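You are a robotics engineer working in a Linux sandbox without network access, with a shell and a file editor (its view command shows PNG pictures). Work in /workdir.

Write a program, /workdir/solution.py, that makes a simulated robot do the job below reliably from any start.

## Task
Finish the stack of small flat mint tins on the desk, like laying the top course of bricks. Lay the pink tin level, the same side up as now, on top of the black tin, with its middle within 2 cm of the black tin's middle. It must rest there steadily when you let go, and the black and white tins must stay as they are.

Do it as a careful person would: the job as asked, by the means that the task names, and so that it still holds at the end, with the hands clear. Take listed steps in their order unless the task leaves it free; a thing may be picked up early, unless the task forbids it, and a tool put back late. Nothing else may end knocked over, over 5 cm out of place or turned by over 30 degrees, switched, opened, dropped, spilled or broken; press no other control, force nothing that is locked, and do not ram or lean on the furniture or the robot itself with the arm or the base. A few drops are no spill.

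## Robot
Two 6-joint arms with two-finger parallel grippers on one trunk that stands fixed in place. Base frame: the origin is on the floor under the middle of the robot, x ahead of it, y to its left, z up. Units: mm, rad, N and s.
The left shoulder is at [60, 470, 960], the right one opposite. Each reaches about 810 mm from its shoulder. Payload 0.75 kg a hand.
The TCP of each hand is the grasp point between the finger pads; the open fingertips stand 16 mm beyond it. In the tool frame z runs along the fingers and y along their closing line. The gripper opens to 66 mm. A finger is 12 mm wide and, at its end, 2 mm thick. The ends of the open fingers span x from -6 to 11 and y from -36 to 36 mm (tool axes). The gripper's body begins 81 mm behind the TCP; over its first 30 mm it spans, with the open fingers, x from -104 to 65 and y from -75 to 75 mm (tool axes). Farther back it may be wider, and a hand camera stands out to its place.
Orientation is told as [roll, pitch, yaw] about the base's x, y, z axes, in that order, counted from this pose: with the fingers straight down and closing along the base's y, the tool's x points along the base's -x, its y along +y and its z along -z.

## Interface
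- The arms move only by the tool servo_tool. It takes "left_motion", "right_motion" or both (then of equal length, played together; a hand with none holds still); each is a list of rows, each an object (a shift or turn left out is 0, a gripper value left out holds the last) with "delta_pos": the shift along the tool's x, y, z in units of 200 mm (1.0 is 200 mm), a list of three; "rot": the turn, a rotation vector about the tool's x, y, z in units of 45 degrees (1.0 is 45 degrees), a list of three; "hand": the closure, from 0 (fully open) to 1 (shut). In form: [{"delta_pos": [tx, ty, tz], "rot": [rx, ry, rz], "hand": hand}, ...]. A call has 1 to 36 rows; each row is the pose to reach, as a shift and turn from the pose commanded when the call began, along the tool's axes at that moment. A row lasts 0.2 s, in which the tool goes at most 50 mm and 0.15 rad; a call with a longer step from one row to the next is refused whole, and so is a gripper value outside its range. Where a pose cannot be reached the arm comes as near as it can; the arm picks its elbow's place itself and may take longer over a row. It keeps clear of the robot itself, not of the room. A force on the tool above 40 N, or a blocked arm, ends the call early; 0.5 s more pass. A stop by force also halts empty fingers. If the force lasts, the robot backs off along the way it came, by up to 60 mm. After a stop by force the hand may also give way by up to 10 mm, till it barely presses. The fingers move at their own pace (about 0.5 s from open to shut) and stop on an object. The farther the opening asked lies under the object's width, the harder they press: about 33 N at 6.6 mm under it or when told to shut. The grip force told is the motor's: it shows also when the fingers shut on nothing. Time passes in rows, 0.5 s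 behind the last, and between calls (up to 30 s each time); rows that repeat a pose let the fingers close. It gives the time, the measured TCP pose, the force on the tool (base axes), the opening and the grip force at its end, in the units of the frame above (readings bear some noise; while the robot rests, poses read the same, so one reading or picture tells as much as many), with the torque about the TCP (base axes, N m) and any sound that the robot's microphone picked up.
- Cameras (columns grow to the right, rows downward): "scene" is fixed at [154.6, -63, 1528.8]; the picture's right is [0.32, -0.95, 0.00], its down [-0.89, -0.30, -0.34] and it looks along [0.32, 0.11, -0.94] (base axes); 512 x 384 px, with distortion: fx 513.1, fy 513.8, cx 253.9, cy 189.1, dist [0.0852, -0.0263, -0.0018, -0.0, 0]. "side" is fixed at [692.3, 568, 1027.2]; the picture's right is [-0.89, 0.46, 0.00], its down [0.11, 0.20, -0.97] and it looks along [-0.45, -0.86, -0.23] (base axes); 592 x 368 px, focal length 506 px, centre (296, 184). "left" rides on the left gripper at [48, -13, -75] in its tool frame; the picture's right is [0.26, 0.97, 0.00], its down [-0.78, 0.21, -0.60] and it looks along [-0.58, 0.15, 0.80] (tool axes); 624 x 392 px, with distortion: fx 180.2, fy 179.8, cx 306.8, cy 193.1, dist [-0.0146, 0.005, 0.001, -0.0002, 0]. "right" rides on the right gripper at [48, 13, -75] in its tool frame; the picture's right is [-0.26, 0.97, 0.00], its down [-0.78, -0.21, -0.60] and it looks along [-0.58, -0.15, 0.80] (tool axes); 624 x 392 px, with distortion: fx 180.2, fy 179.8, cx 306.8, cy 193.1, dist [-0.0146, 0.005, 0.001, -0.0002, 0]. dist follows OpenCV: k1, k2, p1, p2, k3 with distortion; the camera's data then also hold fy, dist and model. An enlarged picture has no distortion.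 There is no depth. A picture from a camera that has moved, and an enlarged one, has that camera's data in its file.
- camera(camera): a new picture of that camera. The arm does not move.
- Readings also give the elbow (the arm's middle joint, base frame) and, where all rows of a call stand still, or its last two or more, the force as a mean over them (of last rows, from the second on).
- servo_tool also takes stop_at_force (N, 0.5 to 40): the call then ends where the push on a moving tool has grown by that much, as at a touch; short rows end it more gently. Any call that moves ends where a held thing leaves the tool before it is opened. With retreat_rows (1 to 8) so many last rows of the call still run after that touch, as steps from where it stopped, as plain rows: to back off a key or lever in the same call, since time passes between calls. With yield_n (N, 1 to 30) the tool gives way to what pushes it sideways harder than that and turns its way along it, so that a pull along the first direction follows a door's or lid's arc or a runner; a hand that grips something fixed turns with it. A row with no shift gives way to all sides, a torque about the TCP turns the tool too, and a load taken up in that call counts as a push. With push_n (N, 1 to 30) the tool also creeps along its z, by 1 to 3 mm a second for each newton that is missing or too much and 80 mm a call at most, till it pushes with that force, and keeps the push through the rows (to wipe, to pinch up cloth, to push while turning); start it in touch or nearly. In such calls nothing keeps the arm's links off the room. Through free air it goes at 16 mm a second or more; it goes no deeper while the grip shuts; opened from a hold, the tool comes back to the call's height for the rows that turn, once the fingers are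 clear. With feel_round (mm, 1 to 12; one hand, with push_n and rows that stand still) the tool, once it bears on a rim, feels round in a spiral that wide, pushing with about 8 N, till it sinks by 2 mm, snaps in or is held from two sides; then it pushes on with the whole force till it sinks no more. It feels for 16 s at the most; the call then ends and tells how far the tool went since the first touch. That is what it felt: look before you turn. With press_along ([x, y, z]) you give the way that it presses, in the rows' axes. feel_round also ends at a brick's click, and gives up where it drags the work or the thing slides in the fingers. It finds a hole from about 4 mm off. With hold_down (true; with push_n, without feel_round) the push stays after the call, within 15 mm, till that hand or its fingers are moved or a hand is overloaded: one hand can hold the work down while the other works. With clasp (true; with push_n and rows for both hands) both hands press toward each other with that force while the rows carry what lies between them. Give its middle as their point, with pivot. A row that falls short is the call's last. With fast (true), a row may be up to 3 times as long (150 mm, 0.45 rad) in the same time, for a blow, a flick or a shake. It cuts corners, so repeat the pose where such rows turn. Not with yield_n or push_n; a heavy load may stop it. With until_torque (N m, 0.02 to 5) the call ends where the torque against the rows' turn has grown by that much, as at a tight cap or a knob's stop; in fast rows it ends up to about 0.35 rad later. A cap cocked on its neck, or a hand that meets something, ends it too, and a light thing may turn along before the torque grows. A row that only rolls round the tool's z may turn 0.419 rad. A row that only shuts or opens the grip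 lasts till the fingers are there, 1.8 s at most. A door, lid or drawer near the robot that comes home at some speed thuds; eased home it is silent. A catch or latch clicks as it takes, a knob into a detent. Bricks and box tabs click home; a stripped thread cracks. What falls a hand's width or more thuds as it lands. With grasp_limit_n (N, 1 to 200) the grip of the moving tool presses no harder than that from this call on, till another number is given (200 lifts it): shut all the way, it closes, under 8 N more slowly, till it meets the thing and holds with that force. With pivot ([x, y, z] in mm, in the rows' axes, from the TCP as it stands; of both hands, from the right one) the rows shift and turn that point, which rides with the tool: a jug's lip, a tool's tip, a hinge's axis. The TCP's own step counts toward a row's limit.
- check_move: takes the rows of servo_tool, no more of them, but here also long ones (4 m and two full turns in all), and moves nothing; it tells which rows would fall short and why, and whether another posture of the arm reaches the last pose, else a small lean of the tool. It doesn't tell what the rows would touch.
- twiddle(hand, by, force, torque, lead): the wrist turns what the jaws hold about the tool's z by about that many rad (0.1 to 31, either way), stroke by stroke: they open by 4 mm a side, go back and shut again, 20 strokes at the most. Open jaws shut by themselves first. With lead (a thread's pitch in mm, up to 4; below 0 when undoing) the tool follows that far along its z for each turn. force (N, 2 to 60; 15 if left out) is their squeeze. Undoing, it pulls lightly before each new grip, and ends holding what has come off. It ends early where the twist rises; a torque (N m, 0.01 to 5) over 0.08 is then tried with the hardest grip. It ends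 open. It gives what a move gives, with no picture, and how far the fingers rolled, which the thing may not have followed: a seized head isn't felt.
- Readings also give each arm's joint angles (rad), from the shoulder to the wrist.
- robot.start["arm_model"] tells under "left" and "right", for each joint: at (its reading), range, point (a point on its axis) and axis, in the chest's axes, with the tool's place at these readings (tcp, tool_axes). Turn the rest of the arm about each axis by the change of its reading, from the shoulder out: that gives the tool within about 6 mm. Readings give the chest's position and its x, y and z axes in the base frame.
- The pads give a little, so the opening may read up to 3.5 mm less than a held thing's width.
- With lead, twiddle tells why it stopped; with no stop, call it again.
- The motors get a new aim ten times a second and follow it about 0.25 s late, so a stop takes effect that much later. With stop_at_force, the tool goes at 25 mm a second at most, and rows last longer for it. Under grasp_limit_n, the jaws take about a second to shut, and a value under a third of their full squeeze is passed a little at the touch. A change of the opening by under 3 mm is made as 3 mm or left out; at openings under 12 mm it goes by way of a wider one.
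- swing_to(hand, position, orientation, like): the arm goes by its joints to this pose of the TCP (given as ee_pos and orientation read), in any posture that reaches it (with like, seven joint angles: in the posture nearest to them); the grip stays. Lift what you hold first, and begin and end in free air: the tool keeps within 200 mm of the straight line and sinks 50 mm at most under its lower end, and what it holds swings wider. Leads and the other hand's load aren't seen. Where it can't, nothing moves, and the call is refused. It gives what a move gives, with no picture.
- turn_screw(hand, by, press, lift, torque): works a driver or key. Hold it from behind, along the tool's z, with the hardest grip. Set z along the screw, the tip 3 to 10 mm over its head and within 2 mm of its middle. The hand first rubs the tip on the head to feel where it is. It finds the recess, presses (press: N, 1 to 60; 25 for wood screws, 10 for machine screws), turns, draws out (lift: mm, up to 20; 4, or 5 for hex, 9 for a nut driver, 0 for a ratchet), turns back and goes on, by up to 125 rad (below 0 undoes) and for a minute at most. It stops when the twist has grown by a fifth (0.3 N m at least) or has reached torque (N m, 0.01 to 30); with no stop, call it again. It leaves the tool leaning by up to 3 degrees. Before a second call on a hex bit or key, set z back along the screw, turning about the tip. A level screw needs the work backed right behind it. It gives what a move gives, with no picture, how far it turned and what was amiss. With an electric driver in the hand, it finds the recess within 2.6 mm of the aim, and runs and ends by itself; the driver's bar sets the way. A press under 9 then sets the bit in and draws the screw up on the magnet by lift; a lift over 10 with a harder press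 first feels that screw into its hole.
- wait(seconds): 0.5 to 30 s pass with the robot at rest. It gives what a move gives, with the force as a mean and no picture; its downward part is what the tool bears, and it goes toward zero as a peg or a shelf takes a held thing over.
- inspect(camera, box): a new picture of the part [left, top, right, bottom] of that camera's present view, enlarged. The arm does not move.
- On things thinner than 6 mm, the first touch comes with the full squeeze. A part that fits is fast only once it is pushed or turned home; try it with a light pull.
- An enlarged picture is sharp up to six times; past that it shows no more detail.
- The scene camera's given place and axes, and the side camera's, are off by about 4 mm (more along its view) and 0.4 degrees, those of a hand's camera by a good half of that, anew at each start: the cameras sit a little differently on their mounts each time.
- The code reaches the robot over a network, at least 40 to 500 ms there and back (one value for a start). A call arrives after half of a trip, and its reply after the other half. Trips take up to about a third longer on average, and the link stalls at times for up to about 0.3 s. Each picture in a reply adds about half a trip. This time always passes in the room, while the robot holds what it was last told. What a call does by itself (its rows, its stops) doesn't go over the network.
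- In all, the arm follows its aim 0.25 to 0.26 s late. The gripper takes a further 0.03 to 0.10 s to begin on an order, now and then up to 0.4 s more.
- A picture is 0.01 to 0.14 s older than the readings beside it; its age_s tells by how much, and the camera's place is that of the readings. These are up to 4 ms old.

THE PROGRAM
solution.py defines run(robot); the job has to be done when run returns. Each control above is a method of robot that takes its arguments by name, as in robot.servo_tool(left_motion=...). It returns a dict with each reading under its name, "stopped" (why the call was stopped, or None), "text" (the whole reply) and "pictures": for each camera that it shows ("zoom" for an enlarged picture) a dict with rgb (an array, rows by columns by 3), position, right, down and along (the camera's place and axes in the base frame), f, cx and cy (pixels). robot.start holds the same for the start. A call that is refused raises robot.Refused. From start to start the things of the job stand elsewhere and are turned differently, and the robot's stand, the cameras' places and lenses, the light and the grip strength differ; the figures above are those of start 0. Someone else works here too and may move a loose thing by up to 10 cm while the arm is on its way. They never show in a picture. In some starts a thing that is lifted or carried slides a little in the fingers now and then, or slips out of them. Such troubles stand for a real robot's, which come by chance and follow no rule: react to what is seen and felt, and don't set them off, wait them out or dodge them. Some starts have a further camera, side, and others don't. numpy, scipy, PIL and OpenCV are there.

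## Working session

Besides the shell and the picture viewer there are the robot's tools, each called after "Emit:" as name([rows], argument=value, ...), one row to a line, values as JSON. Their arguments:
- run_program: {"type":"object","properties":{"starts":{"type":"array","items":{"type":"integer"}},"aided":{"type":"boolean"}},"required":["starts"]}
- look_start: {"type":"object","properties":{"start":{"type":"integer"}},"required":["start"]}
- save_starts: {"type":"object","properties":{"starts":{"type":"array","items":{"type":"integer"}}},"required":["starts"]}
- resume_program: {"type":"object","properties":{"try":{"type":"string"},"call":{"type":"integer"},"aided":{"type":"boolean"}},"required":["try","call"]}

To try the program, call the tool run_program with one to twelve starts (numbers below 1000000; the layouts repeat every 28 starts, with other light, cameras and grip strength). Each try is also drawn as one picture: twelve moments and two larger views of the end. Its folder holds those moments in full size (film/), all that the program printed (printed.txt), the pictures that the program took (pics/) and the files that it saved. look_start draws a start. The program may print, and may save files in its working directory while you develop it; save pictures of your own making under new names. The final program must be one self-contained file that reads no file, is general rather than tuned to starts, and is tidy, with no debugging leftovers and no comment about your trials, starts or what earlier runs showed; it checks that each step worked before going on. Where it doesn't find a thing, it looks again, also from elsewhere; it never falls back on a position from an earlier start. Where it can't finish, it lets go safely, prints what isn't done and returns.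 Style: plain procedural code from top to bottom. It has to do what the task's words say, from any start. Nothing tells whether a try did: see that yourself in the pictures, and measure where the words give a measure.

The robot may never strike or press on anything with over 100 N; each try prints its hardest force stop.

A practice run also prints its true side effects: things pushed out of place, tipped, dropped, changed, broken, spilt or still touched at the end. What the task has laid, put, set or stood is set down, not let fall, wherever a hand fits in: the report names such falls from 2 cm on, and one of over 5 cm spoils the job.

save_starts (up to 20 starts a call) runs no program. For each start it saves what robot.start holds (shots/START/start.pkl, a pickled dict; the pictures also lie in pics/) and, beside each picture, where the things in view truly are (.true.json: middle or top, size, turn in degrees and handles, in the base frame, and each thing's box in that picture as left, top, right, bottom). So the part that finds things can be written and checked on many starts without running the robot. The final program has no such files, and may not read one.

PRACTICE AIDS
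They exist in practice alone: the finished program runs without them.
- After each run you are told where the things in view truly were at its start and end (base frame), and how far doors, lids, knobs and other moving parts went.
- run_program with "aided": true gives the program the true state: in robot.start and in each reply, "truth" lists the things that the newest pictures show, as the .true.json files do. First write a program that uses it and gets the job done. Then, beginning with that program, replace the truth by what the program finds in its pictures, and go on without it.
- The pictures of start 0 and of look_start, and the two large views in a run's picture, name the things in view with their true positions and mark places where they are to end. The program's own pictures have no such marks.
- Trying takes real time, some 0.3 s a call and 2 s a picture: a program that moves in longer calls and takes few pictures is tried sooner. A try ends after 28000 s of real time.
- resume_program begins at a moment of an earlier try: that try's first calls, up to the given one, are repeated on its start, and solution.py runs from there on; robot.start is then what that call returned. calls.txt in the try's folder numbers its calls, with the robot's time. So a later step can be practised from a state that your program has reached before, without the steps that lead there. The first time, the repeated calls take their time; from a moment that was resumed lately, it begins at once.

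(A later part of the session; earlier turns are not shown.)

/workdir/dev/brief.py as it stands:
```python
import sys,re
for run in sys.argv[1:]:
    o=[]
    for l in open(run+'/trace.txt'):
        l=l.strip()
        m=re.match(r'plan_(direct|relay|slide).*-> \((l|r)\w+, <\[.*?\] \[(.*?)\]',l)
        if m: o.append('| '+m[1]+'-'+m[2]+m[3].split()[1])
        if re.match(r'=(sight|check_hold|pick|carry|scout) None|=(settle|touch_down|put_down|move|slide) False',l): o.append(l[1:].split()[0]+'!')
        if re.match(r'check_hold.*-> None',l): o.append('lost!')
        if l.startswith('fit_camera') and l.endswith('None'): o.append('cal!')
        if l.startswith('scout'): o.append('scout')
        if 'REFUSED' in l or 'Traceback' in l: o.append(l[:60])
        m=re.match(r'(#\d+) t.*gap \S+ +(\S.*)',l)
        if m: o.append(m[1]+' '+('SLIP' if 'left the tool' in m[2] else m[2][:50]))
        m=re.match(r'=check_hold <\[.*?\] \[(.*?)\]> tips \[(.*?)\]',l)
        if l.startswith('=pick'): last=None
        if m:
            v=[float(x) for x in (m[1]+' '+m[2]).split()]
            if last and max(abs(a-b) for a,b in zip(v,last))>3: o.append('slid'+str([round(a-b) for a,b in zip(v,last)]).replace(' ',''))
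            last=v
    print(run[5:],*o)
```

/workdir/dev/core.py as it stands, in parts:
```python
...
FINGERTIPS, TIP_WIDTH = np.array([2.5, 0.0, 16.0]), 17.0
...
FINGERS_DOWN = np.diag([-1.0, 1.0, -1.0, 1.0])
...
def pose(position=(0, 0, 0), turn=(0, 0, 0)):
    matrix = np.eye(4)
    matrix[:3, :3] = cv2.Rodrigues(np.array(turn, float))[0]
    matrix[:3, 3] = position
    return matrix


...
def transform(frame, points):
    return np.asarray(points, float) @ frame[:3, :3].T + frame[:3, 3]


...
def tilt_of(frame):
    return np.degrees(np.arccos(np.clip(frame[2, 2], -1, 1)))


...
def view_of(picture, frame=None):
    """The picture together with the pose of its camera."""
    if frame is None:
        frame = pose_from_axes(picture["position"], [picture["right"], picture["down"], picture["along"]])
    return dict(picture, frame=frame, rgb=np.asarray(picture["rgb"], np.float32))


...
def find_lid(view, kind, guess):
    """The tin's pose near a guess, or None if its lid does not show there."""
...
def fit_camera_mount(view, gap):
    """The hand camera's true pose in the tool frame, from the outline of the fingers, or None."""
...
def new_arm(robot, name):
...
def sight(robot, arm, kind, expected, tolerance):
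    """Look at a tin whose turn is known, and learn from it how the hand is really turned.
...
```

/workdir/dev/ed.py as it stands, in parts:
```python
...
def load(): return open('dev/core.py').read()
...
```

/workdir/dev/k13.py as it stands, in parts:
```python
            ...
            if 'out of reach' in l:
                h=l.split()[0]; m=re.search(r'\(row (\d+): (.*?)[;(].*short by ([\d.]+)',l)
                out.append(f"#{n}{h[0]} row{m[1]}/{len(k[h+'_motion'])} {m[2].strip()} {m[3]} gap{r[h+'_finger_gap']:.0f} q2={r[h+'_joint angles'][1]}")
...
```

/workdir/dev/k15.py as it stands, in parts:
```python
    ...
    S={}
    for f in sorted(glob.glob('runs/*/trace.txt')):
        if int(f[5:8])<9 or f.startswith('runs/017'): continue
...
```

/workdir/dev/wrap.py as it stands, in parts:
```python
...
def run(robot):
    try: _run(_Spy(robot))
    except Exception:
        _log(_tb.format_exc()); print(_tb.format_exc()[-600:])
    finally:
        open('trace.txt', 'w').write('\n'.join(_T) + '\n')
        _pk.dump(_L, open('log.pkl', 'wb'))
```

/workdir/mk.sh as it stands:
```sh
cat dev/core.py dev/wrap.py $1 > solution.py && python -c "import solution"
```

```bash
cd /workdir && ls runs/026_start280012; head -c 1500 runs/026_start280012/calls.txt
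```

```text
calls.txt
film
film.png
pics
printed.txt
solution.py
1 3.9 s servo_tool
2 7.8 s servo_tool
3 8.1 s camera
4 9.1 s inspect
5 10.3 s inspect
6 16.2 s servo_tool
7 16.4 s inspect
8 19.7 s servo_tool
9 22.2 s servo_tool
10 22.4 s inspect
11 24.9 s servo_tool
12 25.1 s inspect
13 27.6 s servo_tool
14 27.8 s inspect
15 30.6 s servo_tool
16 30.9 s inspect
17 33.0 s servo_tool
18 33.2 s inspect
19 35.2 s servo_tool
20 35.4 s inspect
21 37.3 s servo_tool
22 37.5 s inspect
23 39.4 s servo_tool
24 41.0 s servo_tool
25 43.4 s servo_tool
26 46.9 s servo_tool
27 52.7 s servo_tool
28 54.6 s servo_tool
29 54.9 s camera
30 55.9 s inspect
31 57.1 s inspect
32 63.4 s servo_tool
33 65.8 s servo_tool
34 66.0 s inspect
35 68.4 s servo_tool
36 68.7 s inspect
37 71.0 s servo_tool
38 71.3 s inspect
39 74.1 s servo_tool
40 74.3 s inspect
41 76.3 s servo_tool
42 77.8 s servo_tool
43 79.8 s servo_tool
44 80.0 s inspect
45 84.2 s servo_tool
46 84.4 s inspect
47 86.3 s servo_tool
48 86.6 s inspect
49 88.9 s servo_tool
50 91.1 s servo_tool
51 92.8 s servo_tool
52 94.5 s servo_tool
53 96.3 s servo_tool
54 98.0 s servo_tool
55 99.8 s servo_tool
56 100.0 s inspect
57 101.8 s servo_tool
58 103.5 s servo_tool
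59 106.4 s servo_tool
60 109.8 s servo_tool
61 115.1 s servo_tool
62 115.4 s camera
63 116.3 s inspect
64 117.4 s inspect
65 123.8 s servo_tool
66 124.0 s inspect
67 126.9 s servo_tool
68 129.7 s servo_tool
69 129.9 s inspect
70 132.2 s servo_tool
71 132.4 s inspect
72 134.8 s servo_tool
73 135.0 s inspect
74 137.8 s servo_tool
75 138.0 s inspect
76 139.9 s 
```

View /workdir/runs/026_start280012/film.png

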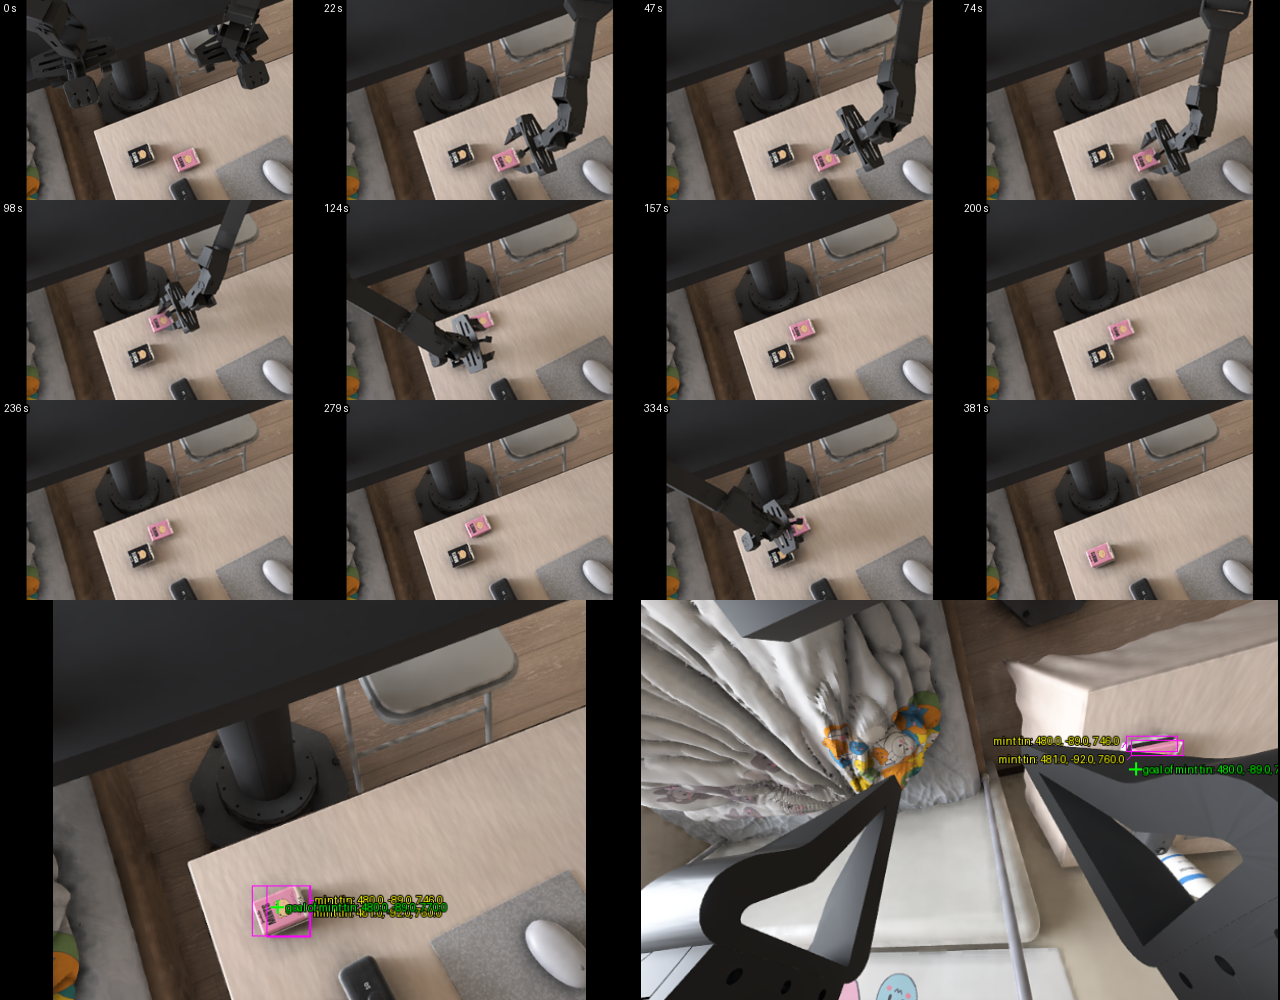

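```bash
cd /workdir && sh mk.sh && echo built
```

```text
built
```

Emit:
run_program(starts=[280012,280000,280002])

```text
start 280012: the program ran to its end; ended at 168 s after 92 calls; force stops 0; side effects: none; picture: runs/027_start280012/film.png
truly, at the start (base frame, mm): mint tin middle [541.0, 29.0, 732.0], turned 180.0 degrees; mint tin middle [480.0, -90.0, 746.0], turned 180.0 degrees; mint tin middle [480.0, -90.0, 732.0], turned 180.0 degrees; portable speaker volume dial middle [640.0, -19.0, 796.0], turned to 0.0 degrees (shut 0.0, open 180.0); computer mouse middle [680.0, 250.0, 746.0], turned -160.0 degrees; mouse mat middle [690.0, 220.0, 726.0], turned -176.0 degrees; portable speaker middle [680.0, -15.0, 754.0], turned -175.0 degrees; portable speaker power button middle [740.0, -10.0, 786.0], slid to -0.0 (shut 0.0, open 2.0)
truly, at the end (base frame, mm): mint tin middle [478.0, -93.0, 760.0], turned -180.0 degrees; mint tin middle [480.0, -90.0, 746.0], turned 180.0 degrees; bottle cap middle [490.0, 650.0, 876.0], turned 180.0 degrees; hair clip jaw middle [401.0, 610.0, 732.0], turned to -0.0 degrees (shut 0.0, open 30.0); hair clip middle [400.0, 610.0, 728.0], turned -150.0 degrees; drinking bottle middle [490.0, 650.0, 806.0], turned 180.0 degrees; takeaway cup middle [410.0, 770.0, 805.0], turned 180.0 degrees
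truly, parts that move: portable speaker volume dial turns from 0 (shut) to 180 (open) degrees: 0 at the start, 0 to 0 on the way, 0 at the end; portable speaker power button slides from 0 (shut) to 2 (open) mm: -0 at the start, -0 to -0 on the way, -0 at the end; hair clip jaw turns from 0 (shut) to 30 (open) degrees: -0 at the start, -0 to -0 on the way, -0 at the end; laptop lid turns from 0 (shut) to 115 (open) degrees: -0 at the start, -0 to -0 on the way, -0 at the end
Done: the pink tin lies on the black tin.

start 280000: the program ran to its end; ended at 184 s after 93 calls; force stops 0; side effects: none; picture: runs/027_start280000/film.png
truly, at the start (base frame, mm): mint tin middle [454.0, 42.0, 732.0], turned -180.0 degrees; mint tin middle [480.0, -90.0, 746.0], turned -180.0 degrees; mint tin middle [480.0, -90.0, 732.0], turned -180.0 degrees; portable speaker volume dial middle [640.0, -18.0, 796.0], turned to 0.0 degrees (shut 0.0, open 180.0); portable speaker middle [680.0, -15.0, 754.0], turned -175.0 degrees; computer mouse middle [680.0, 250.0, 746.0], turned -160.0 degrees; mouse mat middle [690.0, 220.0, 726.0], turned -176.0 degrees
truly, at the end (base frame, mm): mint tin middle [479.0, -91.0, 760.0], turned 180.0 degrees; mint tin middle [480.0, -90.0, 746.0], turned -180.0 degrees; bottle cap middle [490.0, 650.0, 876.0], turned 180.0 degrees; hair clip jaw middle [401.0, 610.0, 732.0], turned to -0.0 degrees (shut 0.0, open 30.0); hair clip middle [400.0, 610.0, 728.0], turned -150.0 degrees; drinking bottle middle [490.0, 650.0, 806.0], turned 180.0 degrees; takeaway cup middle [410.0, 770.0, 805.0], turned 180.0 degrees
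truly, parts that move: portable speaker volume dial turns from 0 (shut) to 180 (open) degrees: 0 at the start, 0 to 0 on the way, 0 at the end; hair clip jaw turns from 0 (shut) to 30 (open) degrees: -0 at the start, -0 to -0 on the way, -0 at the end
Done: the pink tin lies on the black tin.

start 280002: the program ran to its end; ended at 87 s after 49 calls; force stops 0; side effects: none; picture: runs/027_start280002/film.png
truly, at the start (base frame, mm): mint tin middle [431.0, 94.0, 732.0], turned 180.0 degrees; mint tin middle [530.0, -90.0, 746.0], turned 180.0 degrees; mint tin middle [530.0, -90.0, 732.0], turned 180.0 degrees; portable speaker volume dial middle [690.0, -19.0, 796.0], turned to 0.0 degrees (shut 0.0, open 180.0); portable speaker middle [730.0, -15.0, 754.0], turned -175.0 degrees; computer mouse middle [730.0, 250.0, 746.0], turned -160.0 degrees; mouse mat middle [740.0, 220.0, 726.0], turned -176.0 degrees; portable speaker power button middle [790.0, -10.0, 786.0], slid to -0.0 (shut 0.0, open 2.0)
truly, at the end (base frame, mm): mint tin middle [530.0, -91.0, 760.0], turned 179.0 degrees; mint tin middle [530.0, -90.0, 746.0], turned 180.0 degrees; hair clip jaw middle [451.0, 610.0, 732.0], turned to -0.0 degrees (shut 0.0, open 30.0); hair clip middle [450.0, 610.0, 728.0], turned -150.0 degrees; drinking bottle middle [540.0, 650.0, 806.0], turned 180.0 degrees; cup lid middle [460.0, 770.0, 894.0], turned 180.0 degrees; takeaway cup middle [460.0, 770.0, 805.0], turned 180.0 degrees
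truly, parts that move: portable speaker volume dial turns from 0 (shut) to 180 (open) degrees: 0 at the start, 0 to 0 on the way, 0 at the end; portable speaker power button slides from 0 (shut) to 2 (open) mm: -0 at the start, -0 to -0 on the way, -0 at the end; hair clip jaw turns from 0 (shut) to 30 (open) degrees: -0 at the start, -0 to -0 on the way, -0 at the end
Done: the pink tin lies on the black tin.
```

```bash
cd /workdir && python dev/brief.py runs/027_* | cut -c1-400
```

```text
027_start280000 | direct-r30. sight! sight! pick! | relay-l30. | direct-r25.
027_start280002 | direct-r35. cal! cal! slid[1,1,1,0,0,4] slid[0,2,0,0,0,4]
027_start280012 | relay-l35. sight! sight! pick! | relay-l15. | direct-r25.
```

```bash
cd /workdir && for r in 280012 280000 280002; do awk '{c=substr($4,1,1); if(c=="c") printf "\n%d(%ds) ", $1,$2; printf "%s", c} END{print "\n"}' runs/026_start$r/calls.txt; done; ls runs/026_start280012/pics/*.png | sed 's/.*\///; s/.png//' | tr '\n' ' '; cat runs/026_start280012/pics/$(ls runs/026_start280012/pics | grep json | sed -n 40p) | head -c 700
```

```text
ss
3(8s) ciisissisisisisisisissssss
29(54s) ciissisisisisssisisisssssssisssss
62(115s) ciisissisisisisssissss
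84(157s) ciissisisisisisisissssss
108(200s) ciissisisisissssss
126(236s) ciissisissssssssss
144(278s) ciissisisisissssss
162(314s) ciissisisisisssisiisisssssssisssss
196(375s) ciiii

ss
3(8s) ciisissisiss
15(37s) ciisissisissssssssss
35(86s) ciissisisisissssisisisissssssisssss
70(156s) ciissisisisisssissisiisisissssssisssss
108(226s) ciiii

ss
3(7s) ciisisisissisisisissssss
27(56s) ciissisisisissssss
45(93s) ciisissisisssssssss
64(137s) ciissisisisisssisiisississssssisssss
100(201s) ciiii

000_left 000_right 000_scene 000_side 004_scene 005_zoom 006_zoom 009_zoom 013_zoom 015_zoom 018_zoom 020_zoom 023_zoom 025_zoom 027_zoom 037_scene 038_zoom 039_zoom 043_zoom 045_zoom 048_zoom 051_zoom 056_zoom 058_zoom 061_zoom 071_zoom 079_scene 080_zoom 081_zoom 084_zoom 087_zoom 090_zoom 092_zoom 094_zoom 099_zoom 105_scene 106_zoom 107_zoom 111_zoom 113_zoom 115_zoom 117_zoom 120_zoom 122_zoom 124_zoom 133_scene 134_zoom 135_zoom 138_zoom 141_zoom 143_zoom 145_zoom 154_scene 155_zoom 156_zoom 159_zoom 162_zoom 175_scene 176_zoom 177_zoom 180_zoom 182_zoom 185_zoom 187_zoom 195_scene 196_zoom 197_zoom 200_zoom 202_zoom 204_zoom 207_zoom 211_zoom 213_zoom 214_zoom 216_zoom 225_zoom 232_scene 233_zoom 234_zoom 235_zoom 236_zoom {"position": [444.4, -12.8, 870.8], "right": [0.9679, -0.2156, -0.1287], "down": [-0.1973, -0.9702, 0.1411], "along": [-0.1553, -0.1112, -0.9816], "f": 349.3, "cx": 294.8, "cy": 279.4, "age_s": 0.13}
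```

```bash
cd /workdir && cat > dev/m4.py <<'EOF'
import sys,glob,json,cv2,numpy as np
run=sys.argv[1]; lo,hi=int(sys.argv[2]),int(sys.argv[3])
rows=[[]]
for f in sorted(glob.glob(run+'/pics/*.png')):
    n=int(f.split('/')[-1][:3])
    if not lo<=n<=hi: continue
    j=json.load(open(f[:-3]+'json'))
    if 'scene' in f:
        if rows[-1]: rows.append([])
        continue
    if j['position'][2]>1300: continue
    im=cv2.resize(cv2.imread(f),(190,170),interpolation=cv2.INTER_AREA)
    cv2.putText(im,f"{n} z{j['position'][2]:.0f}",(2,12),0,0.45,(0,255,255),1)
    rows[-1].append(im)
rows=[r for r in rows if r]
w=max(map(len,rows))
cv2.imwrite('v/m4.png',np.vstack([np.hstack(r+[0*r[0]]*(w-len(r))) for r in rows]))
EOF
python dev/m4.py runs/026_start280012 79 210
```

```text
(no output)
```

View /workdir/v/m4.png

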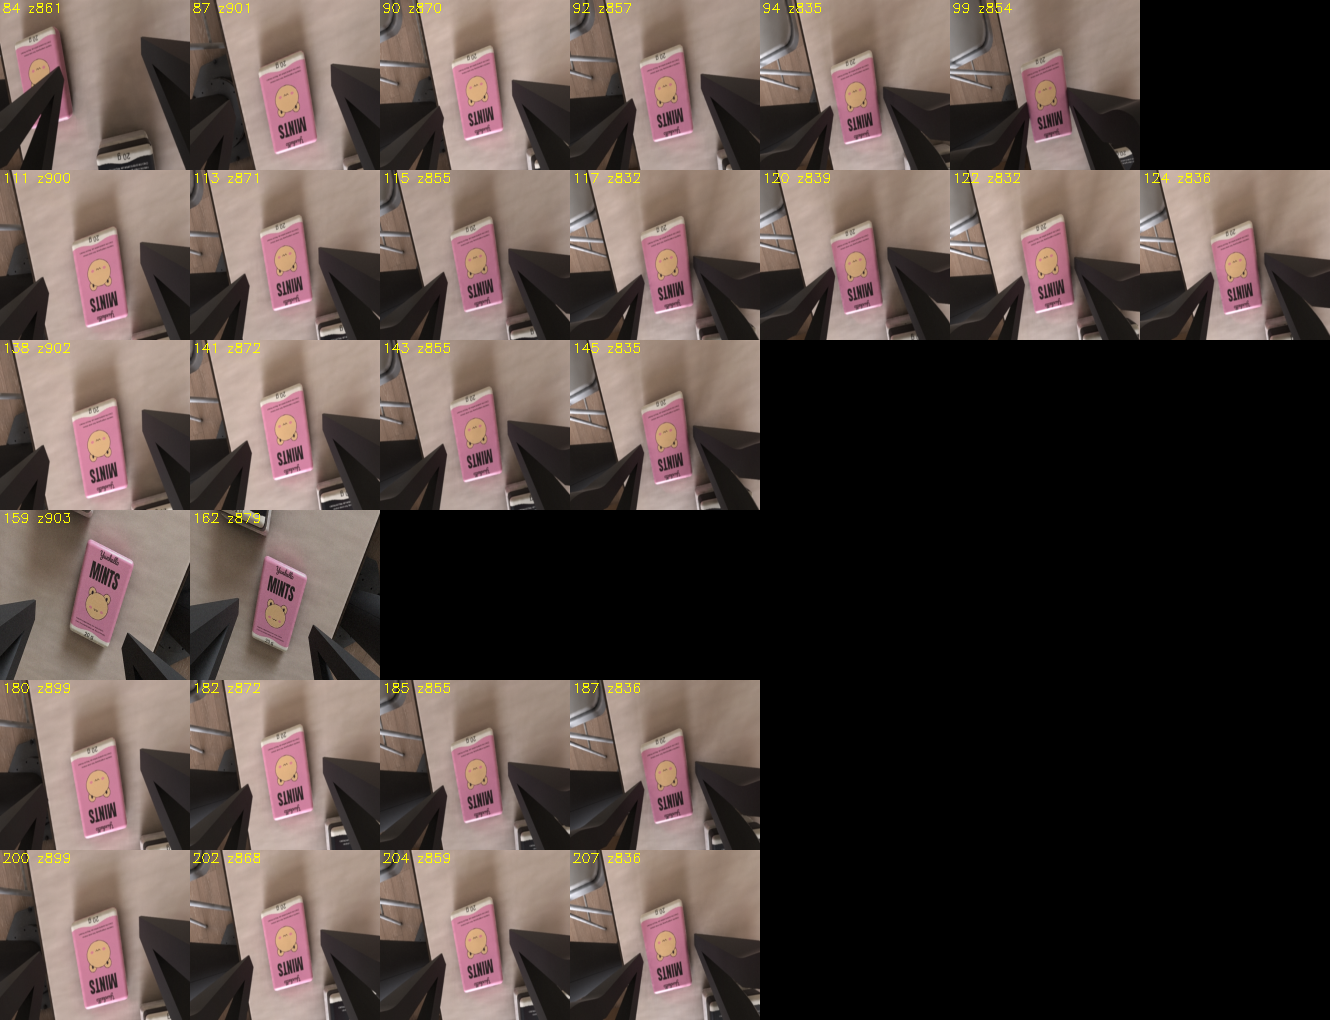

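```bash
cd /workdir && sed -n '76,84p;100,108p;118,126p' runs/026_start280012/calls.txt | tr '\n' ';'; echo; sed -n '19,27p;37,45p' runs/026_start280002/calls.txt | tr '\n' ';'; cat > solution.py <<'EOF'
def run(robot):
    s = robot.start
    print(s.get("stopped"), {k: s[k] for k in s if k.endswith(("ee_pos", "gap", "grasp_force"))}, s["text"].splitlines()[0][:300])
EOF
```

```text
76 139.9 s servo_tool;77 141.5 s servo_tool;78 143.4 s servo_tool;79 143.7 s inspect;80 146.3 s servo_tool;81 149.4 s servo_tool;82 155.0 s servo_tool;83 156.9 s servo_tool;84 157.2 s camera;100 182.9 s servo_tool;101 183.1 s inspect;102 185.1 s servo_tool;103 186.6 s servo_tool;104 189.0 s servo_tool;105 192.6 s servo_tool;106 198.1 s servo_tool;107 200.1 s servo_tool;108 200.3 s camera;118 218.9 s servo_tool;119 219.2 s inspect;120 221.1 s servo_tool;121 222.6 s servo_tool;122 224.8 s servo_tool;123 228.4 s servo_tool;124 233.9 s servo_tool;125 235.9 s servo_tool;126 236.2 s camera;
19 37.8 s servo_tool;20 38.0 s inspect;21 40.5 s servo_tool;22 42.0 s servo_tool;23 44.2 s servo_tool;24 47.7 s servo_tool;25 54.0 s servo_tool;26 56.0 s servo_tool;27 56.2 s camera;37 75.5 s servo_tool;38 75.7 s inspect;39 77.6 s servo_tool;40 79.1 s servo_tool;41 81.4 s servo_tool;42 85.0 s servo_tool;43 91.3 s servo_tool;44 93.2 s servo_tool;45 93.4 s camera;
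```

Emit:
resume_program(try="026_start280012", call=24)

```text
start 280012: the program ran to its end; ended at 41 s after 0 calls; force stops 0; side effects: desk sachet is still touched; picture: runs/028_start280012/film.png
truly, at the start (base frame, mm): mint tin middle [541.0, 29.0, 732.0], turned 180.0 degrees; mint tin middle [480.0, -90.0, 746.0], turned 180.0 degrees; mint tin middle [480.0, -90.0, 732.0], turned 180.0 degrees; portable speaker volume dial middle [640.0, -19.0, 796.0], turned to 0.0 degrees (shut 0.0, open 180.0); computer mouse middle [680.0, 250.0, 746.0], turned -160.0 degrees; mouse mat middle [690.0, 220.0, 726.0], turned -176.0 degrees; portable speaker middle [680.0, -15.0, 754.0], turned -175.0 degrees; portable speaker power button middle [740.0, -10.0, 786.0], slid to -0.0 (shut 0.0, open 2.0)
truly, at the end (base frame, mm): mint tin middle [540.0, 29.0, 732.0], turned -180.0 degrees; mint tin middle [480.0, -90.0, 746.0], turned 180.0 degrees; portable speaker volume dial middle [640.0, -19.0, 796.0], turned to 0.0 degrees (shut 0.0, open 180.0); mint tin middle [480.0, -90.0, 732.0], turned 180.0 degrees; portable speaker middle [680.0, -15.0, 754.0], turned -175.0 degrees; portable speaker power button middle [740.0, -10.0, 786.0], slid to -0.0 (shut 0.0, open 2.0); mouse mat middle [690.0, 220.0, 726.0], turned -176.0 degrees; computer mouse middle [680.0, 250.0, 746.0], turned -160.0 degrees; lens rinse bottle middle [840.0, 70.0, 807.0], turned -100.0 degrees; cotton pad box middle [850.0, -50.0, 772.0], turned -100.0 degrees
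truly, parts that move: portable speaker volume dial turns from 0 (shut) to 180 (open) degrees: 0 at the start, 0 to 0 on the way, 0 at the end; portable speaker power button slides from 0 (shut) to 2 (open) mm: -0 at the start, -0 to -0 on the way, -0 at the end; hair clip jaw turns from 0 (shut) to 30 (open) degrees: -0 at the start, -0 to -0 on the way, -0 at the end; laptop lid turns from 0 (shut) to 115 (open) degrees: -0 at the start, -0 to -0 on the way, -0 at the end
None {'left_ee_pos': [543.0, 39.2, 754.5], 'left_finger_gap': 49.0, 'left_grasp_force': 21.9, 'right_ee_pos': [294.9, -402.0, 1002.6], 'right_finger_gap': 66.0, 'right_grasp_force': 0.1} clock: 41.0
```

Emit:
resume_program(try="026_start280012", call=25)

```text
start 280012: the program ran to its end; ended at 43 s after 0 calls; force stops 0; side effects: none; picture: runs/029_start280012/film.png
truly, at the start (base frame, mm): mint tin middle [541.0, 29.0, 732.0], turned 180.0 degrees; mint tin middle [480.0, -90.0, 746.0], turned 180.0 degrees; mint tin middle [480.0, -90.0, 732.0], turned 180.0 degrees; portable speaker volume dial middle [640.0, -19.0, 796.0], turned to 0.0 degrees (shut 0.0, open 180.0); computer mouse middle [680.0, 250.0, 746.0], turned -160.0 degrees; mouse mat middle [690.0, 220.0, 726.0], turned -176.0 degrees; portable speaker middle [680.0, -15.0, 754.0], turned -175.0 degrees; portable speaker power button middle [740.0, -10.0, 786.0], slid to -0.0 (shut 0.0, open 2.0)
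truly, at the end (base frame, mm): mint tin middle [540.0, 30.0, 732.0], turned -180.0 degrees; mint tin middle [480.0, -90.0, 746.0], turned 180.0 degrees; portable speaker volume dial middle [640.0, -19.0, 796.0], turned to 0.0 degrees (shut 0.0, open 180.0); mint tin middle [480.0, -90.0, 732.0], turned 180.0 degrees; portable speaker middle [680.0, -15.0, 754.0], turned -175.0 degrees; portable speaker power button middle [740.0, -10.0, 786.0], slid to -0.0 (shut 0.0, open 2.0); mouse mat middle [690.0, 220.0, 726.0], turned -176.0 degrees; computer mouse middle [680.0, 250.0, 746.0], turned -160.0 degrees; lens rinse bottle middle [840.0, 70.0, 807.0], turned -100.0 degrees; cotton pad box middle [850.0, -50.0, 772.0], turned -100.0 degrees
truly, parts that move: portable speaker volume dial turns from 0 (shut) to 180 (open) degrees: 0 at the start, 0 to 0 on the way, 0 at the end; portable speaker power button slides from 0 (shut) to 2 (open) mm: -0 at the start, -0 to -0 on the way, -0 at the end
stopped in row 6 (left hand): the held thing left the tool; the commanded pose is now the measured one {'left_ee_pos': [542.7, 41.0, 771.6], 'left_finger_gap': 0.0, 'left_grasp_force': 17.2, 'right_ee_pos': [294.9, -402.0, 1002.7], 'right_finger_gap': 66.0, 'right_grasp_force': 0.1} clock: 43.4
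```

```bash
cd /workdir && cp dev/core.py solution.py && for r in runs/026_*; do printf "%s" ${r#runs/026_start}; awk '{c=substr($4,1,1); if(c=="c") printf " "; if(NR>2) printf "%s", c} END{print ""}' $r/calls.txt | sed 's/cii//g' | cut -c1-200; done | grep -v "280012\|280000\|280002"
cat > dev/m5.py <<'EOF'
import glob,re,numpy as np
rows=[]
for f in sorted(glob.glob('runs/*/trace.txt')):
    run=f.split('/')[1]
    src=open(f.replace('trace.txt','solution.py')).read()
    if int(run[:3])<9 or not src.rstrip().endswith("open('log.pkl', 'wb'))"): continue
    L=open(f).read().splitlines()
    tips=None; cur=None
    for i,l in enumerate(L):
        m=re.search(r'=sight.*tips \[([^\]]*)\]',l)
        if m: tips=np.array(m.group(1).split(),float)
        m=re.search(r'#\d+ t([\d.]+) (\w) rows (\d+) at \[[^\]]*\] \[([^\]]*)\].*gap ([\d.]+)/([\d.]+)',l)
        if m: last=m
        if l.strip().startswith('=pick <'):
            cur=dict(run=run,arm=last.group(2),t0=float(last.group(1)),F=float(last.group(6)),gap=float(last.group(5)),tips=tips,lean=float(last.group(4).split()[1]),slip=None,n=0); rows.append(cur)
        if m and cur is not None:
            cur['n']+=1
            if 'left the tool' in l and cur['slip'] is None: cur['slip']=(cur['n'],re.search(r'row (\d+)',l).group(1),m.group(3),round(float(m.group(1))-cur['t0'],1))
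print(len(rows),'lifts',len({r['run'] for r in rows}),'tries')
for r in rows:
    if r['slip']: print(r['run'],r['arm'],r['F'],r['gap'],r['tips'],r['lean'],r['slip'])
F=np.array([r['F'] for r in rows]); S=np.array([r['slip'] is not None for r in rows]); D=np.array([r['tips'][2] for r in rows])
for a,b in ((0,22),(22,25),(25,28),(28,32),(32,36),(36,60)): k=(F>=a)&(F<b); print('F',a,b,k.sum(),S[k].sum())
for a,b in ((-20,-8),(-8,-7),(-7,-6),(-6,-5),(-5,0)): k=(D>=a)&(D<b); print('D',a,b,k.sum(),S[k].sum())
for r in rows[-5:]: print(r['run'],r['arm'],r['F'],r['gap'],r['tips'],r['lean'])
EOF
python dev/m5.py
```

```text
280003 sissisisisissssss ssisisisisssisisissssssisssss sissisisisisssisiisissssssisssss ii
280004 sissisisisisssisisissssssisssss sissisisisisisisisssisiisisssssssisssss ii
280006 sisisissisiss ssisisisissssisiisisisssssssssisssss ii
280007 sissisisisisssisisissssssisssss sissisisisisssisiisisssssssisssss ii
280008 sissisisisisssisisissssssisssss sissisisisisssisisiisissssssisssss ii
280010 sissisisisisisssisiissisisssssssisssss ii
280014 sissisisiss ssisisisisssisiisisssssssisssss ii
280016 sissisisisisisssisisisssssssisssss sissisisisisissssisiisissssssisssss ii
280018 sissisisisisisssisisissssssssisssss sissisisisisssisiisisssssssisssss ii
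164 lifts 94 tries
009_start14 r 26.3 49.0 [-1.5  1.5 -8.5] 28.8 (2, '6', '11', 4.6)
009_start20 l 19.8 49.0 [-1.1 -0.8 -8.4] 14.1 (2, '7', '22', 4.8)
013_start113 r 31.9 49.0 [ 0.7 -0.3 -6.6] 27.8 (2, '14', '17', 5.6)
016_start141 r 33.0 48.8 [ 1.9 -0.3 -7. ] 32.0 (1, '8', '8', 2.5)
016_start141 r 32.3 48.8 [-0.4 -0.8 -5.1] 31.7 (2, '9', '16', 5.8)
016_start51 r 32.8 49.0 [-2.6  1.2 -5.7] 36.3 (1, '6', '7', 2.2)
016_start54 l 24.9 48.8 [ 0.4  0.1 -8.3] 24.1 (6, '5', '6', 14.3)
022_start197 r 33.0 49.0 [ 1.   0.4 -8.3] 32.6 (4, '9', '11', 12.5)
022_start225 r 27.9 49.0 [ 0.2  0.4 -6.9] 31.7 (1, '7', '10', 2.7)
024_start257 r 33.3 48.9 [ 0.4 -0.2 -6. ] 39.5 (1, '6', '6', 2.4)
F 0 22 14 1
F 22 25 16 1
F 25 28 26 2
F 28 32 33 1
F 32 36 75 5
F 36 60 0 0
D -20 -8 42 4
D -8 -7 32 0
D -7 -6 49 3
D -6 -5 32 3
D -5 0 9 0
027_start280000 l 29.9 49.0 [-0.3  1.7 -6.7] 29.0
027_start280000 r 29.6 49.0 [ 1.   0.6 -7.9] 27.7
027_start280002 r 25.9 49.1 [-0.3 -0.4 -5.3] 34.9
027_start280012 l 22.7 49.0 [ 0.7  0.  -9.5] 17.9
027_start280012 r 22.2 49.0 [-0.6  0.9 -5.5] 28.2
```

```bash
cd /workdir && cat dev/core.py - > solution.py <<'EOF'


def run(robot):
    s = robot.start
    R = Rotation.from_euler("xyz", s["right_orientation"]).as_matrix() @ FINGERS_DOWN[:3, :3]
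    print("gripped", s["right_ee_pos"], s["right_finger_gap"], s["right_grasp_force"])
    up = R.T @ (0, 0, 1)
    r = robot.servo_tool(right_motion=[{"delta_pos": (up * h / 200).tolist()} for h in (18, 26, 34, 42, 42, 42, 42)])
    print(r["stopped"], r["right_ee_pos"], r["right_finger_gap"])
    r = robot.servo_tool(right_motion=[{"delta_pos": (up * h / 200).tolist()} for h in (4, 8, 12, 12)])
    print(r["stopped"], r["right_ee_pos"], r["right_finger_gap"])
EOF
```

```text
(no output)
```

Emit:
resume_program(try="026_start280012", call=121)

```text
start 280012: the program ran to its end; ended at 227 s after 2 calls; force stops 0; side effects: desk sachet tipped; desk sachet on the floor; desk sachet was dropped, not set down; picture: runs/030_start280012/film.png
truly, at the start (base frame, mm): mint tin middle [541.0, 29.0, 732.0], turned 180.0 degrees; mint tin middle [480.0, -90.0, 746.0], turned 180.0 degrees; mint tin middle [480.0, -90.0, 732.0], turned 180.0 degrees; portable speaker volume dial middle [640.0, -19.0, 796.0], turned to 0.0 degrees (shut 0.0, open 180.0); computer mouse middle [680.0, 250.0, 746.0], turned -160.0 degrees; mouse mat middle [690.0, 220.0, 726.0], turned -176.0 degrees; portable speaker middle [680.0, -15.0, 754.0], turned -175.0 degrees; portable speaker power button middle [740.0, -10.0, 786.0], slid to -0.0 (shut 0.0, open 2.0)
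truly, at the end (base frame, mm): mint tin middle [623.0, -233.0, 7.0], turned 142.0 degrees; mint tin middle [480.0, -90.0, 746.0], turned 180.0 degrees; mint tin middle [480.0, -90.0, 732.0], turned 180.0 degrees; portable speaker volume dial middle [640.0, -19.0, 796.0], turned to 0.0 degrees (shut 0.0, open 180.0); portable speaker middle [680.0, -15.0, 754.0], turned -175.0 degrees; portable speaker power button middle [740.0, -10.0, 786.0], slid to -0.0 (shut 0.0, open 2.0); mouse mat middle [690.0, 220.0, 726.0], turned -176.0 degrees; computer mouse middle [680.0, 250.0, 746.0], turned -160.0 degrees; lens rinse bottle middle [840.0, 70.0, 807.0], turned -100.0 degrees; cotton pad box middle [850.0, -50.0, 772.0], turned -100.0 degrees
truly, parts that move: portable speaker volume dial turns from 0 (shut) to 180 (open) degrees: 0 at the start, 0 to 0 on the way, 0 at the end; portable speaker power button slides from 0 (shut) to 2 (open) mm: -0 at the start, -0 to -0 on the way, -0 at the end
gripped [450.9, -21.0, 759.0] 0.0 17.0
None [447.3, -24.5, 777.6] 0.0
None [446.9, -24.9, 788.0] 0.0
```

Emit:
resume_program(try="026_start280002", call=40)

```text
start 280002: the program ran to its end; ended at 83 s after 2 calls; force stops 0; side effects: none; picture: runs/031_start280002/film.png
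truly, at the start (base frame, mm): mint tin middle [431.0, 94.0, 732.0], turned 180.0 degrees; mint tin middle [530.0, -90.0, 746.0], turned 180.0 degrees; mint tin middle [530.0, -90.0, 732.0], turned 180.0 degrees; portable speaker volume dial middle [690.0, -19.0, 796.0], turned to 0.0 degrees (shut 0.0, open 180.0); portable speaker middle [730.0, -15.0, 754.0], turned -175.0 degrees; computer mouse middle [730.0, 250.0, 746.0], turned -160.0 degrees; mouse mat middle [740.0, 220.0, 726.0], turned -176.0 degrees; portable speaker power button middle [790.0, -10.0, 786.0], slid to -0.0 (shut 0.0, open 2.0)
truly, at the end (base frame, mm): mint tin middle [427.0, 89.0, 732.0], turned -179.0 degrees; mint tin middle [530.0, -90.0, 746.0], turned 180.0 degrees; mint tin middle [530.0, -90.0, 732.0], turned 180.0 degrees; portable speaker volume dial middle [690.0, -19.0, 796.0], turned to 0.0 degrees (shut 0.0, open 180.0); portable speaker middle [730.0, -15.0, 754.0], turned -175.0 degrees; mouse mat middle [740.0, 220.0, 726.0], turned -176.0 degrees; computer mouse middle [730.0, 250.0, 746.0], turned -160.0 degrees; portable speaker power button middle [790.0, -10.0, 786.0], slid to -0.0 (shut 0.0, open 2.0); hair clip jaw middle [451.0, 610.0, 732.0], turned to -0.0 degrees (shut 0.0, open 30.0); hair clip middle [450.0, 610.0, 728.0], turned -150.0 degrees; drinking bottle middle [540.0, 650.0, 806.0], turned 180.0 degrees; cup lid middle [460.0, 770.0, 894.0], turned 180.0 degrees; takeaway cup middle [460.0, 770.0, 805.0], turned 180.0 degrees
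truly, parts that move: portable speaker volume dial turns from 0 (shut) to 180 (open) degrees: 0 at the start, 0 to 0 on the way, 0 at the end; portable speaker power button slides from 0 (shut) to 2 (open) mm: -0 at the start, -0 to -0 on the way, -0 at the end; hair clip jaw turns from 0 (shut) to 30 (open) degrees: -0 at the start, -0 to -0 on the way, -0 at the end
gripped [430.9, 81.4, 742.6] 48.8 25.7
stopped in row 6 (right hand): the held thing left the tool; the commanded pose is now the measured one [427.8, 77.4, 759.6] 0.0
None [426.3, 75.1, 757.4] 0.0
```

```bash
cd /workdir && cp dev/core.py solution.py && cmp solution.py runs/026_start280012/solution.py && echo "final file restored"
```

```text
final file restored
```

```bash
cd /workdir && cat dev/core.py - > solution.py <<'EOF'


def run(robot):
    s = robot.start
    R = Rotation.from_euler("xyz", s["right_orientation"]).as_matrix() @ FINGERS_DOWN[:3, :3]
    print("gripped", s["right_ee_pos"], s["right_finger_gap"], s["right_grasp_force"])
    up = R.T @ (0, 0, 1)
    r = robot.servo_tool(right_motion=[{"delta_pos": (up * h / 200).tolist()} for h in (18, 26, 32, 32, 32)])
    r = robot.wait(seconds=3)
    print(r["stopped"], r["right_ee_pos"], r["right_finger_gap"])
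EOF
```

```text
(no output)
```

Emit:
resume_program(try="026_start280002", call=40)

```text
start 280002: the program ran to its end; ended at 85 s after 2 calls; force stops 0; side effects: desk sachet is still touched; picture: runs/032_start280002/film.png
truly, at the start (base frame, mm): mint tin middle [431.0, 94.0, 732.0], turned 180.0 degrees; mint tin middle [530.0, -90.0, 746.0], turned 180.0 degrees; mint tin middle [530.0, -90.0, 732.0], turned 180.0 degrees; portable speaker volume dial middle [690.0, -19.0, 796.0], turned to 0.0 degrees (shut 0.0, open 180.0); portable speaker middle [730.0, -15.0, 754.0], turned -175.0 degrees; computer mouse middle [730.0, 250.0, 746.0], turned -160.0 degrees; mouse mat middle [740.0, 220.0, 726.0], turned -176.0 degrees; portable speaker power button middle [790.0, -10.0, 786.0], slid to -0.0 (shut 0.0, open 2.0)
truly, at the end (base frame, mm): mint tin middle [413.0, 90.0, 732.0], turned 178.0 degrees; mint tin middle [530.0, -90.0, 746.0], turned 180.0 degrees; mint tin middle [530.0, -90.0, 732.0], turned 180.0 degrees; portable speaker volume dial middle [690.0, -19.0, 796.0], turned to 0.0 degrees (shut 0.0, open 180.0); portable speaker middle [730.0, -15.0, 754.0], turned -175.0 degrees; mouse mat middle [740.0, 220.0, 726.0], turned -176.0 degrees; computer mouse middle [730.0, 250.0, 746.0], turned -160.0 degrees; portable speaker power button middle [790.0, -10.0, 786.0], slid to -0.0 (shut 0.0, open 2.0); drinking bottle middle [540.0, 650.0, 806.0], turned 180.0 degrees; cup lid middle [460.0, 770.0, 894.0], turned 180.0 degrees; takeaway cup middle [460.0, 770.0, 805.0], turned 180.0 degrees
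truly, parts that move: portable speaker volume dial turns from 0 (shut) to 180 (open) degrees: 0 at the start, 0 to 0 on the way, 0 at the end; portable speaker power button slides from 0 (shut) to 2 (open) mm: -0 at the start, -0 to -0 on the way, -0 at the end
gripped [430.9, 81.4, 742.6] 48.8 25.7
None [427.3, 77.3, 750.3] 0.0
```

```bash
cd /workdir && cp dev/core.py solution.py && cmp solution.py runs/026_start280012/solution.py && echo "final file restored"
```

```text
final file restored
```

```bash
cd /workdir && export OMP_NUM_THREADS=1 && ls runs/026_start280002/pics/*.png | sed 's/.*\///; s/.png//' | tr '\n' ' '; echo; ls runs/026_start280003/pics/*.png | sed 's/.*\///; s/.png//' | head -24 | tr '\n' ' '; echo; grep -h "fit_camera_mount" runs/027_start280002/trace.txt runs/027_start280012/trace.txt
cat > dev/m6.py <<'EOF'
import sys,glob,json,pickle,numpy as np,cv2
sys.path.insert(0,'dev'); import core as C
from core import *
np.set_printoptions(precision=1,suppress=True,linewidth=200)
def load(run,n):
    f=glob.glob(f'runs/{run}/pics/{n:03d}_*.png')[0]
    return dict(json.load(open(f[:-3]+'json')),rgb=cv2.imread(f)[...,::-1])
def fmt(T): return f"{T[:3,3]} {np.degrees(Rotation.from_matrix(T[:3,:3]).as_rotvec())}"
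def go(start,hand,cals,grips):
    L=pickle.load(open(f'runs/027_start{start}/log.pkl','rb'))
    class R: pass
    r=R(); r.start=L[0][2]; arm=new_arm(r,hand); given=arm['lens']['frame']; mount=given
    run=f'026_start{start}'
    for n in cals:
        m=fit_camera_mount(view_of(load(run,n),given),66.0)
        print(start,hand,'cal',n,None if m is None else (fmt(inv(given)@m),m[:3,3]))
        if m is not None: mount=m
    for n,xy in grips:
        p=load(run,n); v=view_of(p)
        guess=inv(v['frame']@inv(given))@pose((*xy,742),(0,0,np.pi))
        tin=find_lid(view_of(p,mount),'pink',guess)
        if tin is None: print(n,None); continue
        T=inv(tin)
        print(' pic',n,'tips',transform(T,FINGERTIPS),'corner depths',transform(T,[(x,y,16) for y in (-25,25) for x in (-1,8)])[:,2],'lean',round(tilt_of(T@FINGERS_DOWN),1))
if __name__=='__main__':
    go(280012,'left',[9],[(20,(541,29)),(23,(541,29)),(25,(541,29)),(27,(541,29)),(51,(541,29))])
    go(280012,'right',[84],[(n,(445,-5)) for n in (94,124,145,187,207)])
EOF
python dev/m6.py
```

```text
000_left 000_right 000_scene 000_side 004_scene 005_zoom 006_zoom 009_zoom 011_zoom 014_zoom 018_zoom 020_zoom 023_zoom 025_zoom 035_scene 036_zoom 037_zoom 041_zoom 044_zoom 046_zoom 049_zoom 058_scene 059_zoom 060_zoom 063_zoom 067_zoom 069_zoom 083_scene 084_zoom 085_zoom 089_zoom 091_zoom 093_zoom 096_zoom 101_zoom 103_zoom 104_zoom 106_zoom 110_zoom 118_zoom 125_scene 126_zoom 127_zoom 128_zoom 129_zoom 
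000_left 000_right 000_scene 000_side 004_scene 005_zoom 006_zoom 009_zoom 013_zoom 015_zoom 017_zoom 020_zoom 029_scene 030_zoom 031_zoom 035_zoom 037_zoom 040_zoom 042_zoom 047_zoom 050_zoom 052_zoom 061_zoom 069_scene 
        fit_camera_mount {} 66.00 -> None
        fit_camera_mount {} 66.00 -> None
        fit_camera_mount {} 66.00 -> <[ 47.2  11.4 -71.5] [-36.6  -0.1 104.8]>
        fit_camera_mount {} 66.00 -> <[ 49.8 -14.2 -73.1] [-36.7  -0.1  75.2]>
        fit_camera_mount {} 66.00 -> <[ 47.2  10.4 -69.5] [-36.4  -0.1 104.8]>
280012 left cal 9 ('[-1.1 -1.9 -0.4] [-0.1 -0.1 -0. ]', array([ 49.8, -14.1, -73.1]))
 pic 20 tips [  1.6  -0.8 -11. ] corner depths [-13.5  -8.3 -12.6  -7.4] lean 35.0
 pic 23 tips [-0.   0.4 -8.8] corner depths [-11.2  -6.  -10.5  -5.3] lean 35.4
 pic 25 tips [-0.7 -1.  -3.9] corner depths [-5.7 -0.6 -6.  -0.8] lean 35.2
 pic 27 tips [ 1.4 -0.3 -4.2] corner depths [-6.1 -1.  -6.3 -1.2] lean 34.6
 pic 51 tips [-0.4  1.1 -4.8] corner depths [-6.8 -1.6 -6.8 -1.6] lean 35.0
280012 right cal 84 ('[-1.9 -2.4  4.8] [ 0.2  0.  -0.2]', array([ 47.2,  10.4, -69.5]))
 pic 94 tips [ 0.8  1.4 -6.5] corner depths [-7.8 -4.1 -8.  -4.3] lean 24.4
 pic 124 tips [-0.8 -1.5 -6.3] corner depths [-7.7 -3.9 -7.9 -4.2] lean 24.5
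 pic 145 tips [ 0.9  0.  -7. ] corner depths [-8.6 -4.8 -8.4 -4.7] lean 24.4
 pic 187 tips [-1.  -1.2 -6.8] corner depths [-8.4 -4.7 -8.  -4.3] lean 24.3
 pic 207 tips [-0.5  0.1 -5.9] corner depths [-7.4 -3.7 -7.4 -3.6] lean 24.6
```

```bash
cd /workdir && export OMP_NUM_THREADS=1 && python - <<'EOF'
import sys; sys.path.insert(0,'dev')
from m6 import *
go(280002,'right',[9,11,14],[(n,(431,94)) for n in (25,49,96)])
EOF
ls runs/032_start280002/film runs/032_start280002/pics | tr '\n' ' ' | cut -c1-900
```

```text
280002 right cal 9 None
280002 right cal 11 None
280002 right cal 14 ('[-1.  -1.4  3.2] [ 0.  -0.1 -0.2]', array([ 47.2,  11.4, -71.5]))
 pic 25 tips [-0.7 -0.7 -6.4] corner depths [-8.2 -3.1 -8.6 -3.4] lean 35.2
 pic 49 tips [ 0.   0.7 -4.8] corner depths [-7.  -1.9 -6.6 -1.4] lean 34.7
 pic 96 tips [-0.5  0.1 -5.5] corner depths [-7.4 -2.3 -7.5 -2.4] lean 34.9
runs/032_start280002/film: 00_78s.png 01_78s.png 02_78s.png 03_85s.png 04_85s.png 05_85s.png 06_85s.png 07_85s.png 08_85s.png 09_85s.png 10_85s.png 11_85s.png ls: cannot access 'runs/032_start280002/pics': No such file or directory
```

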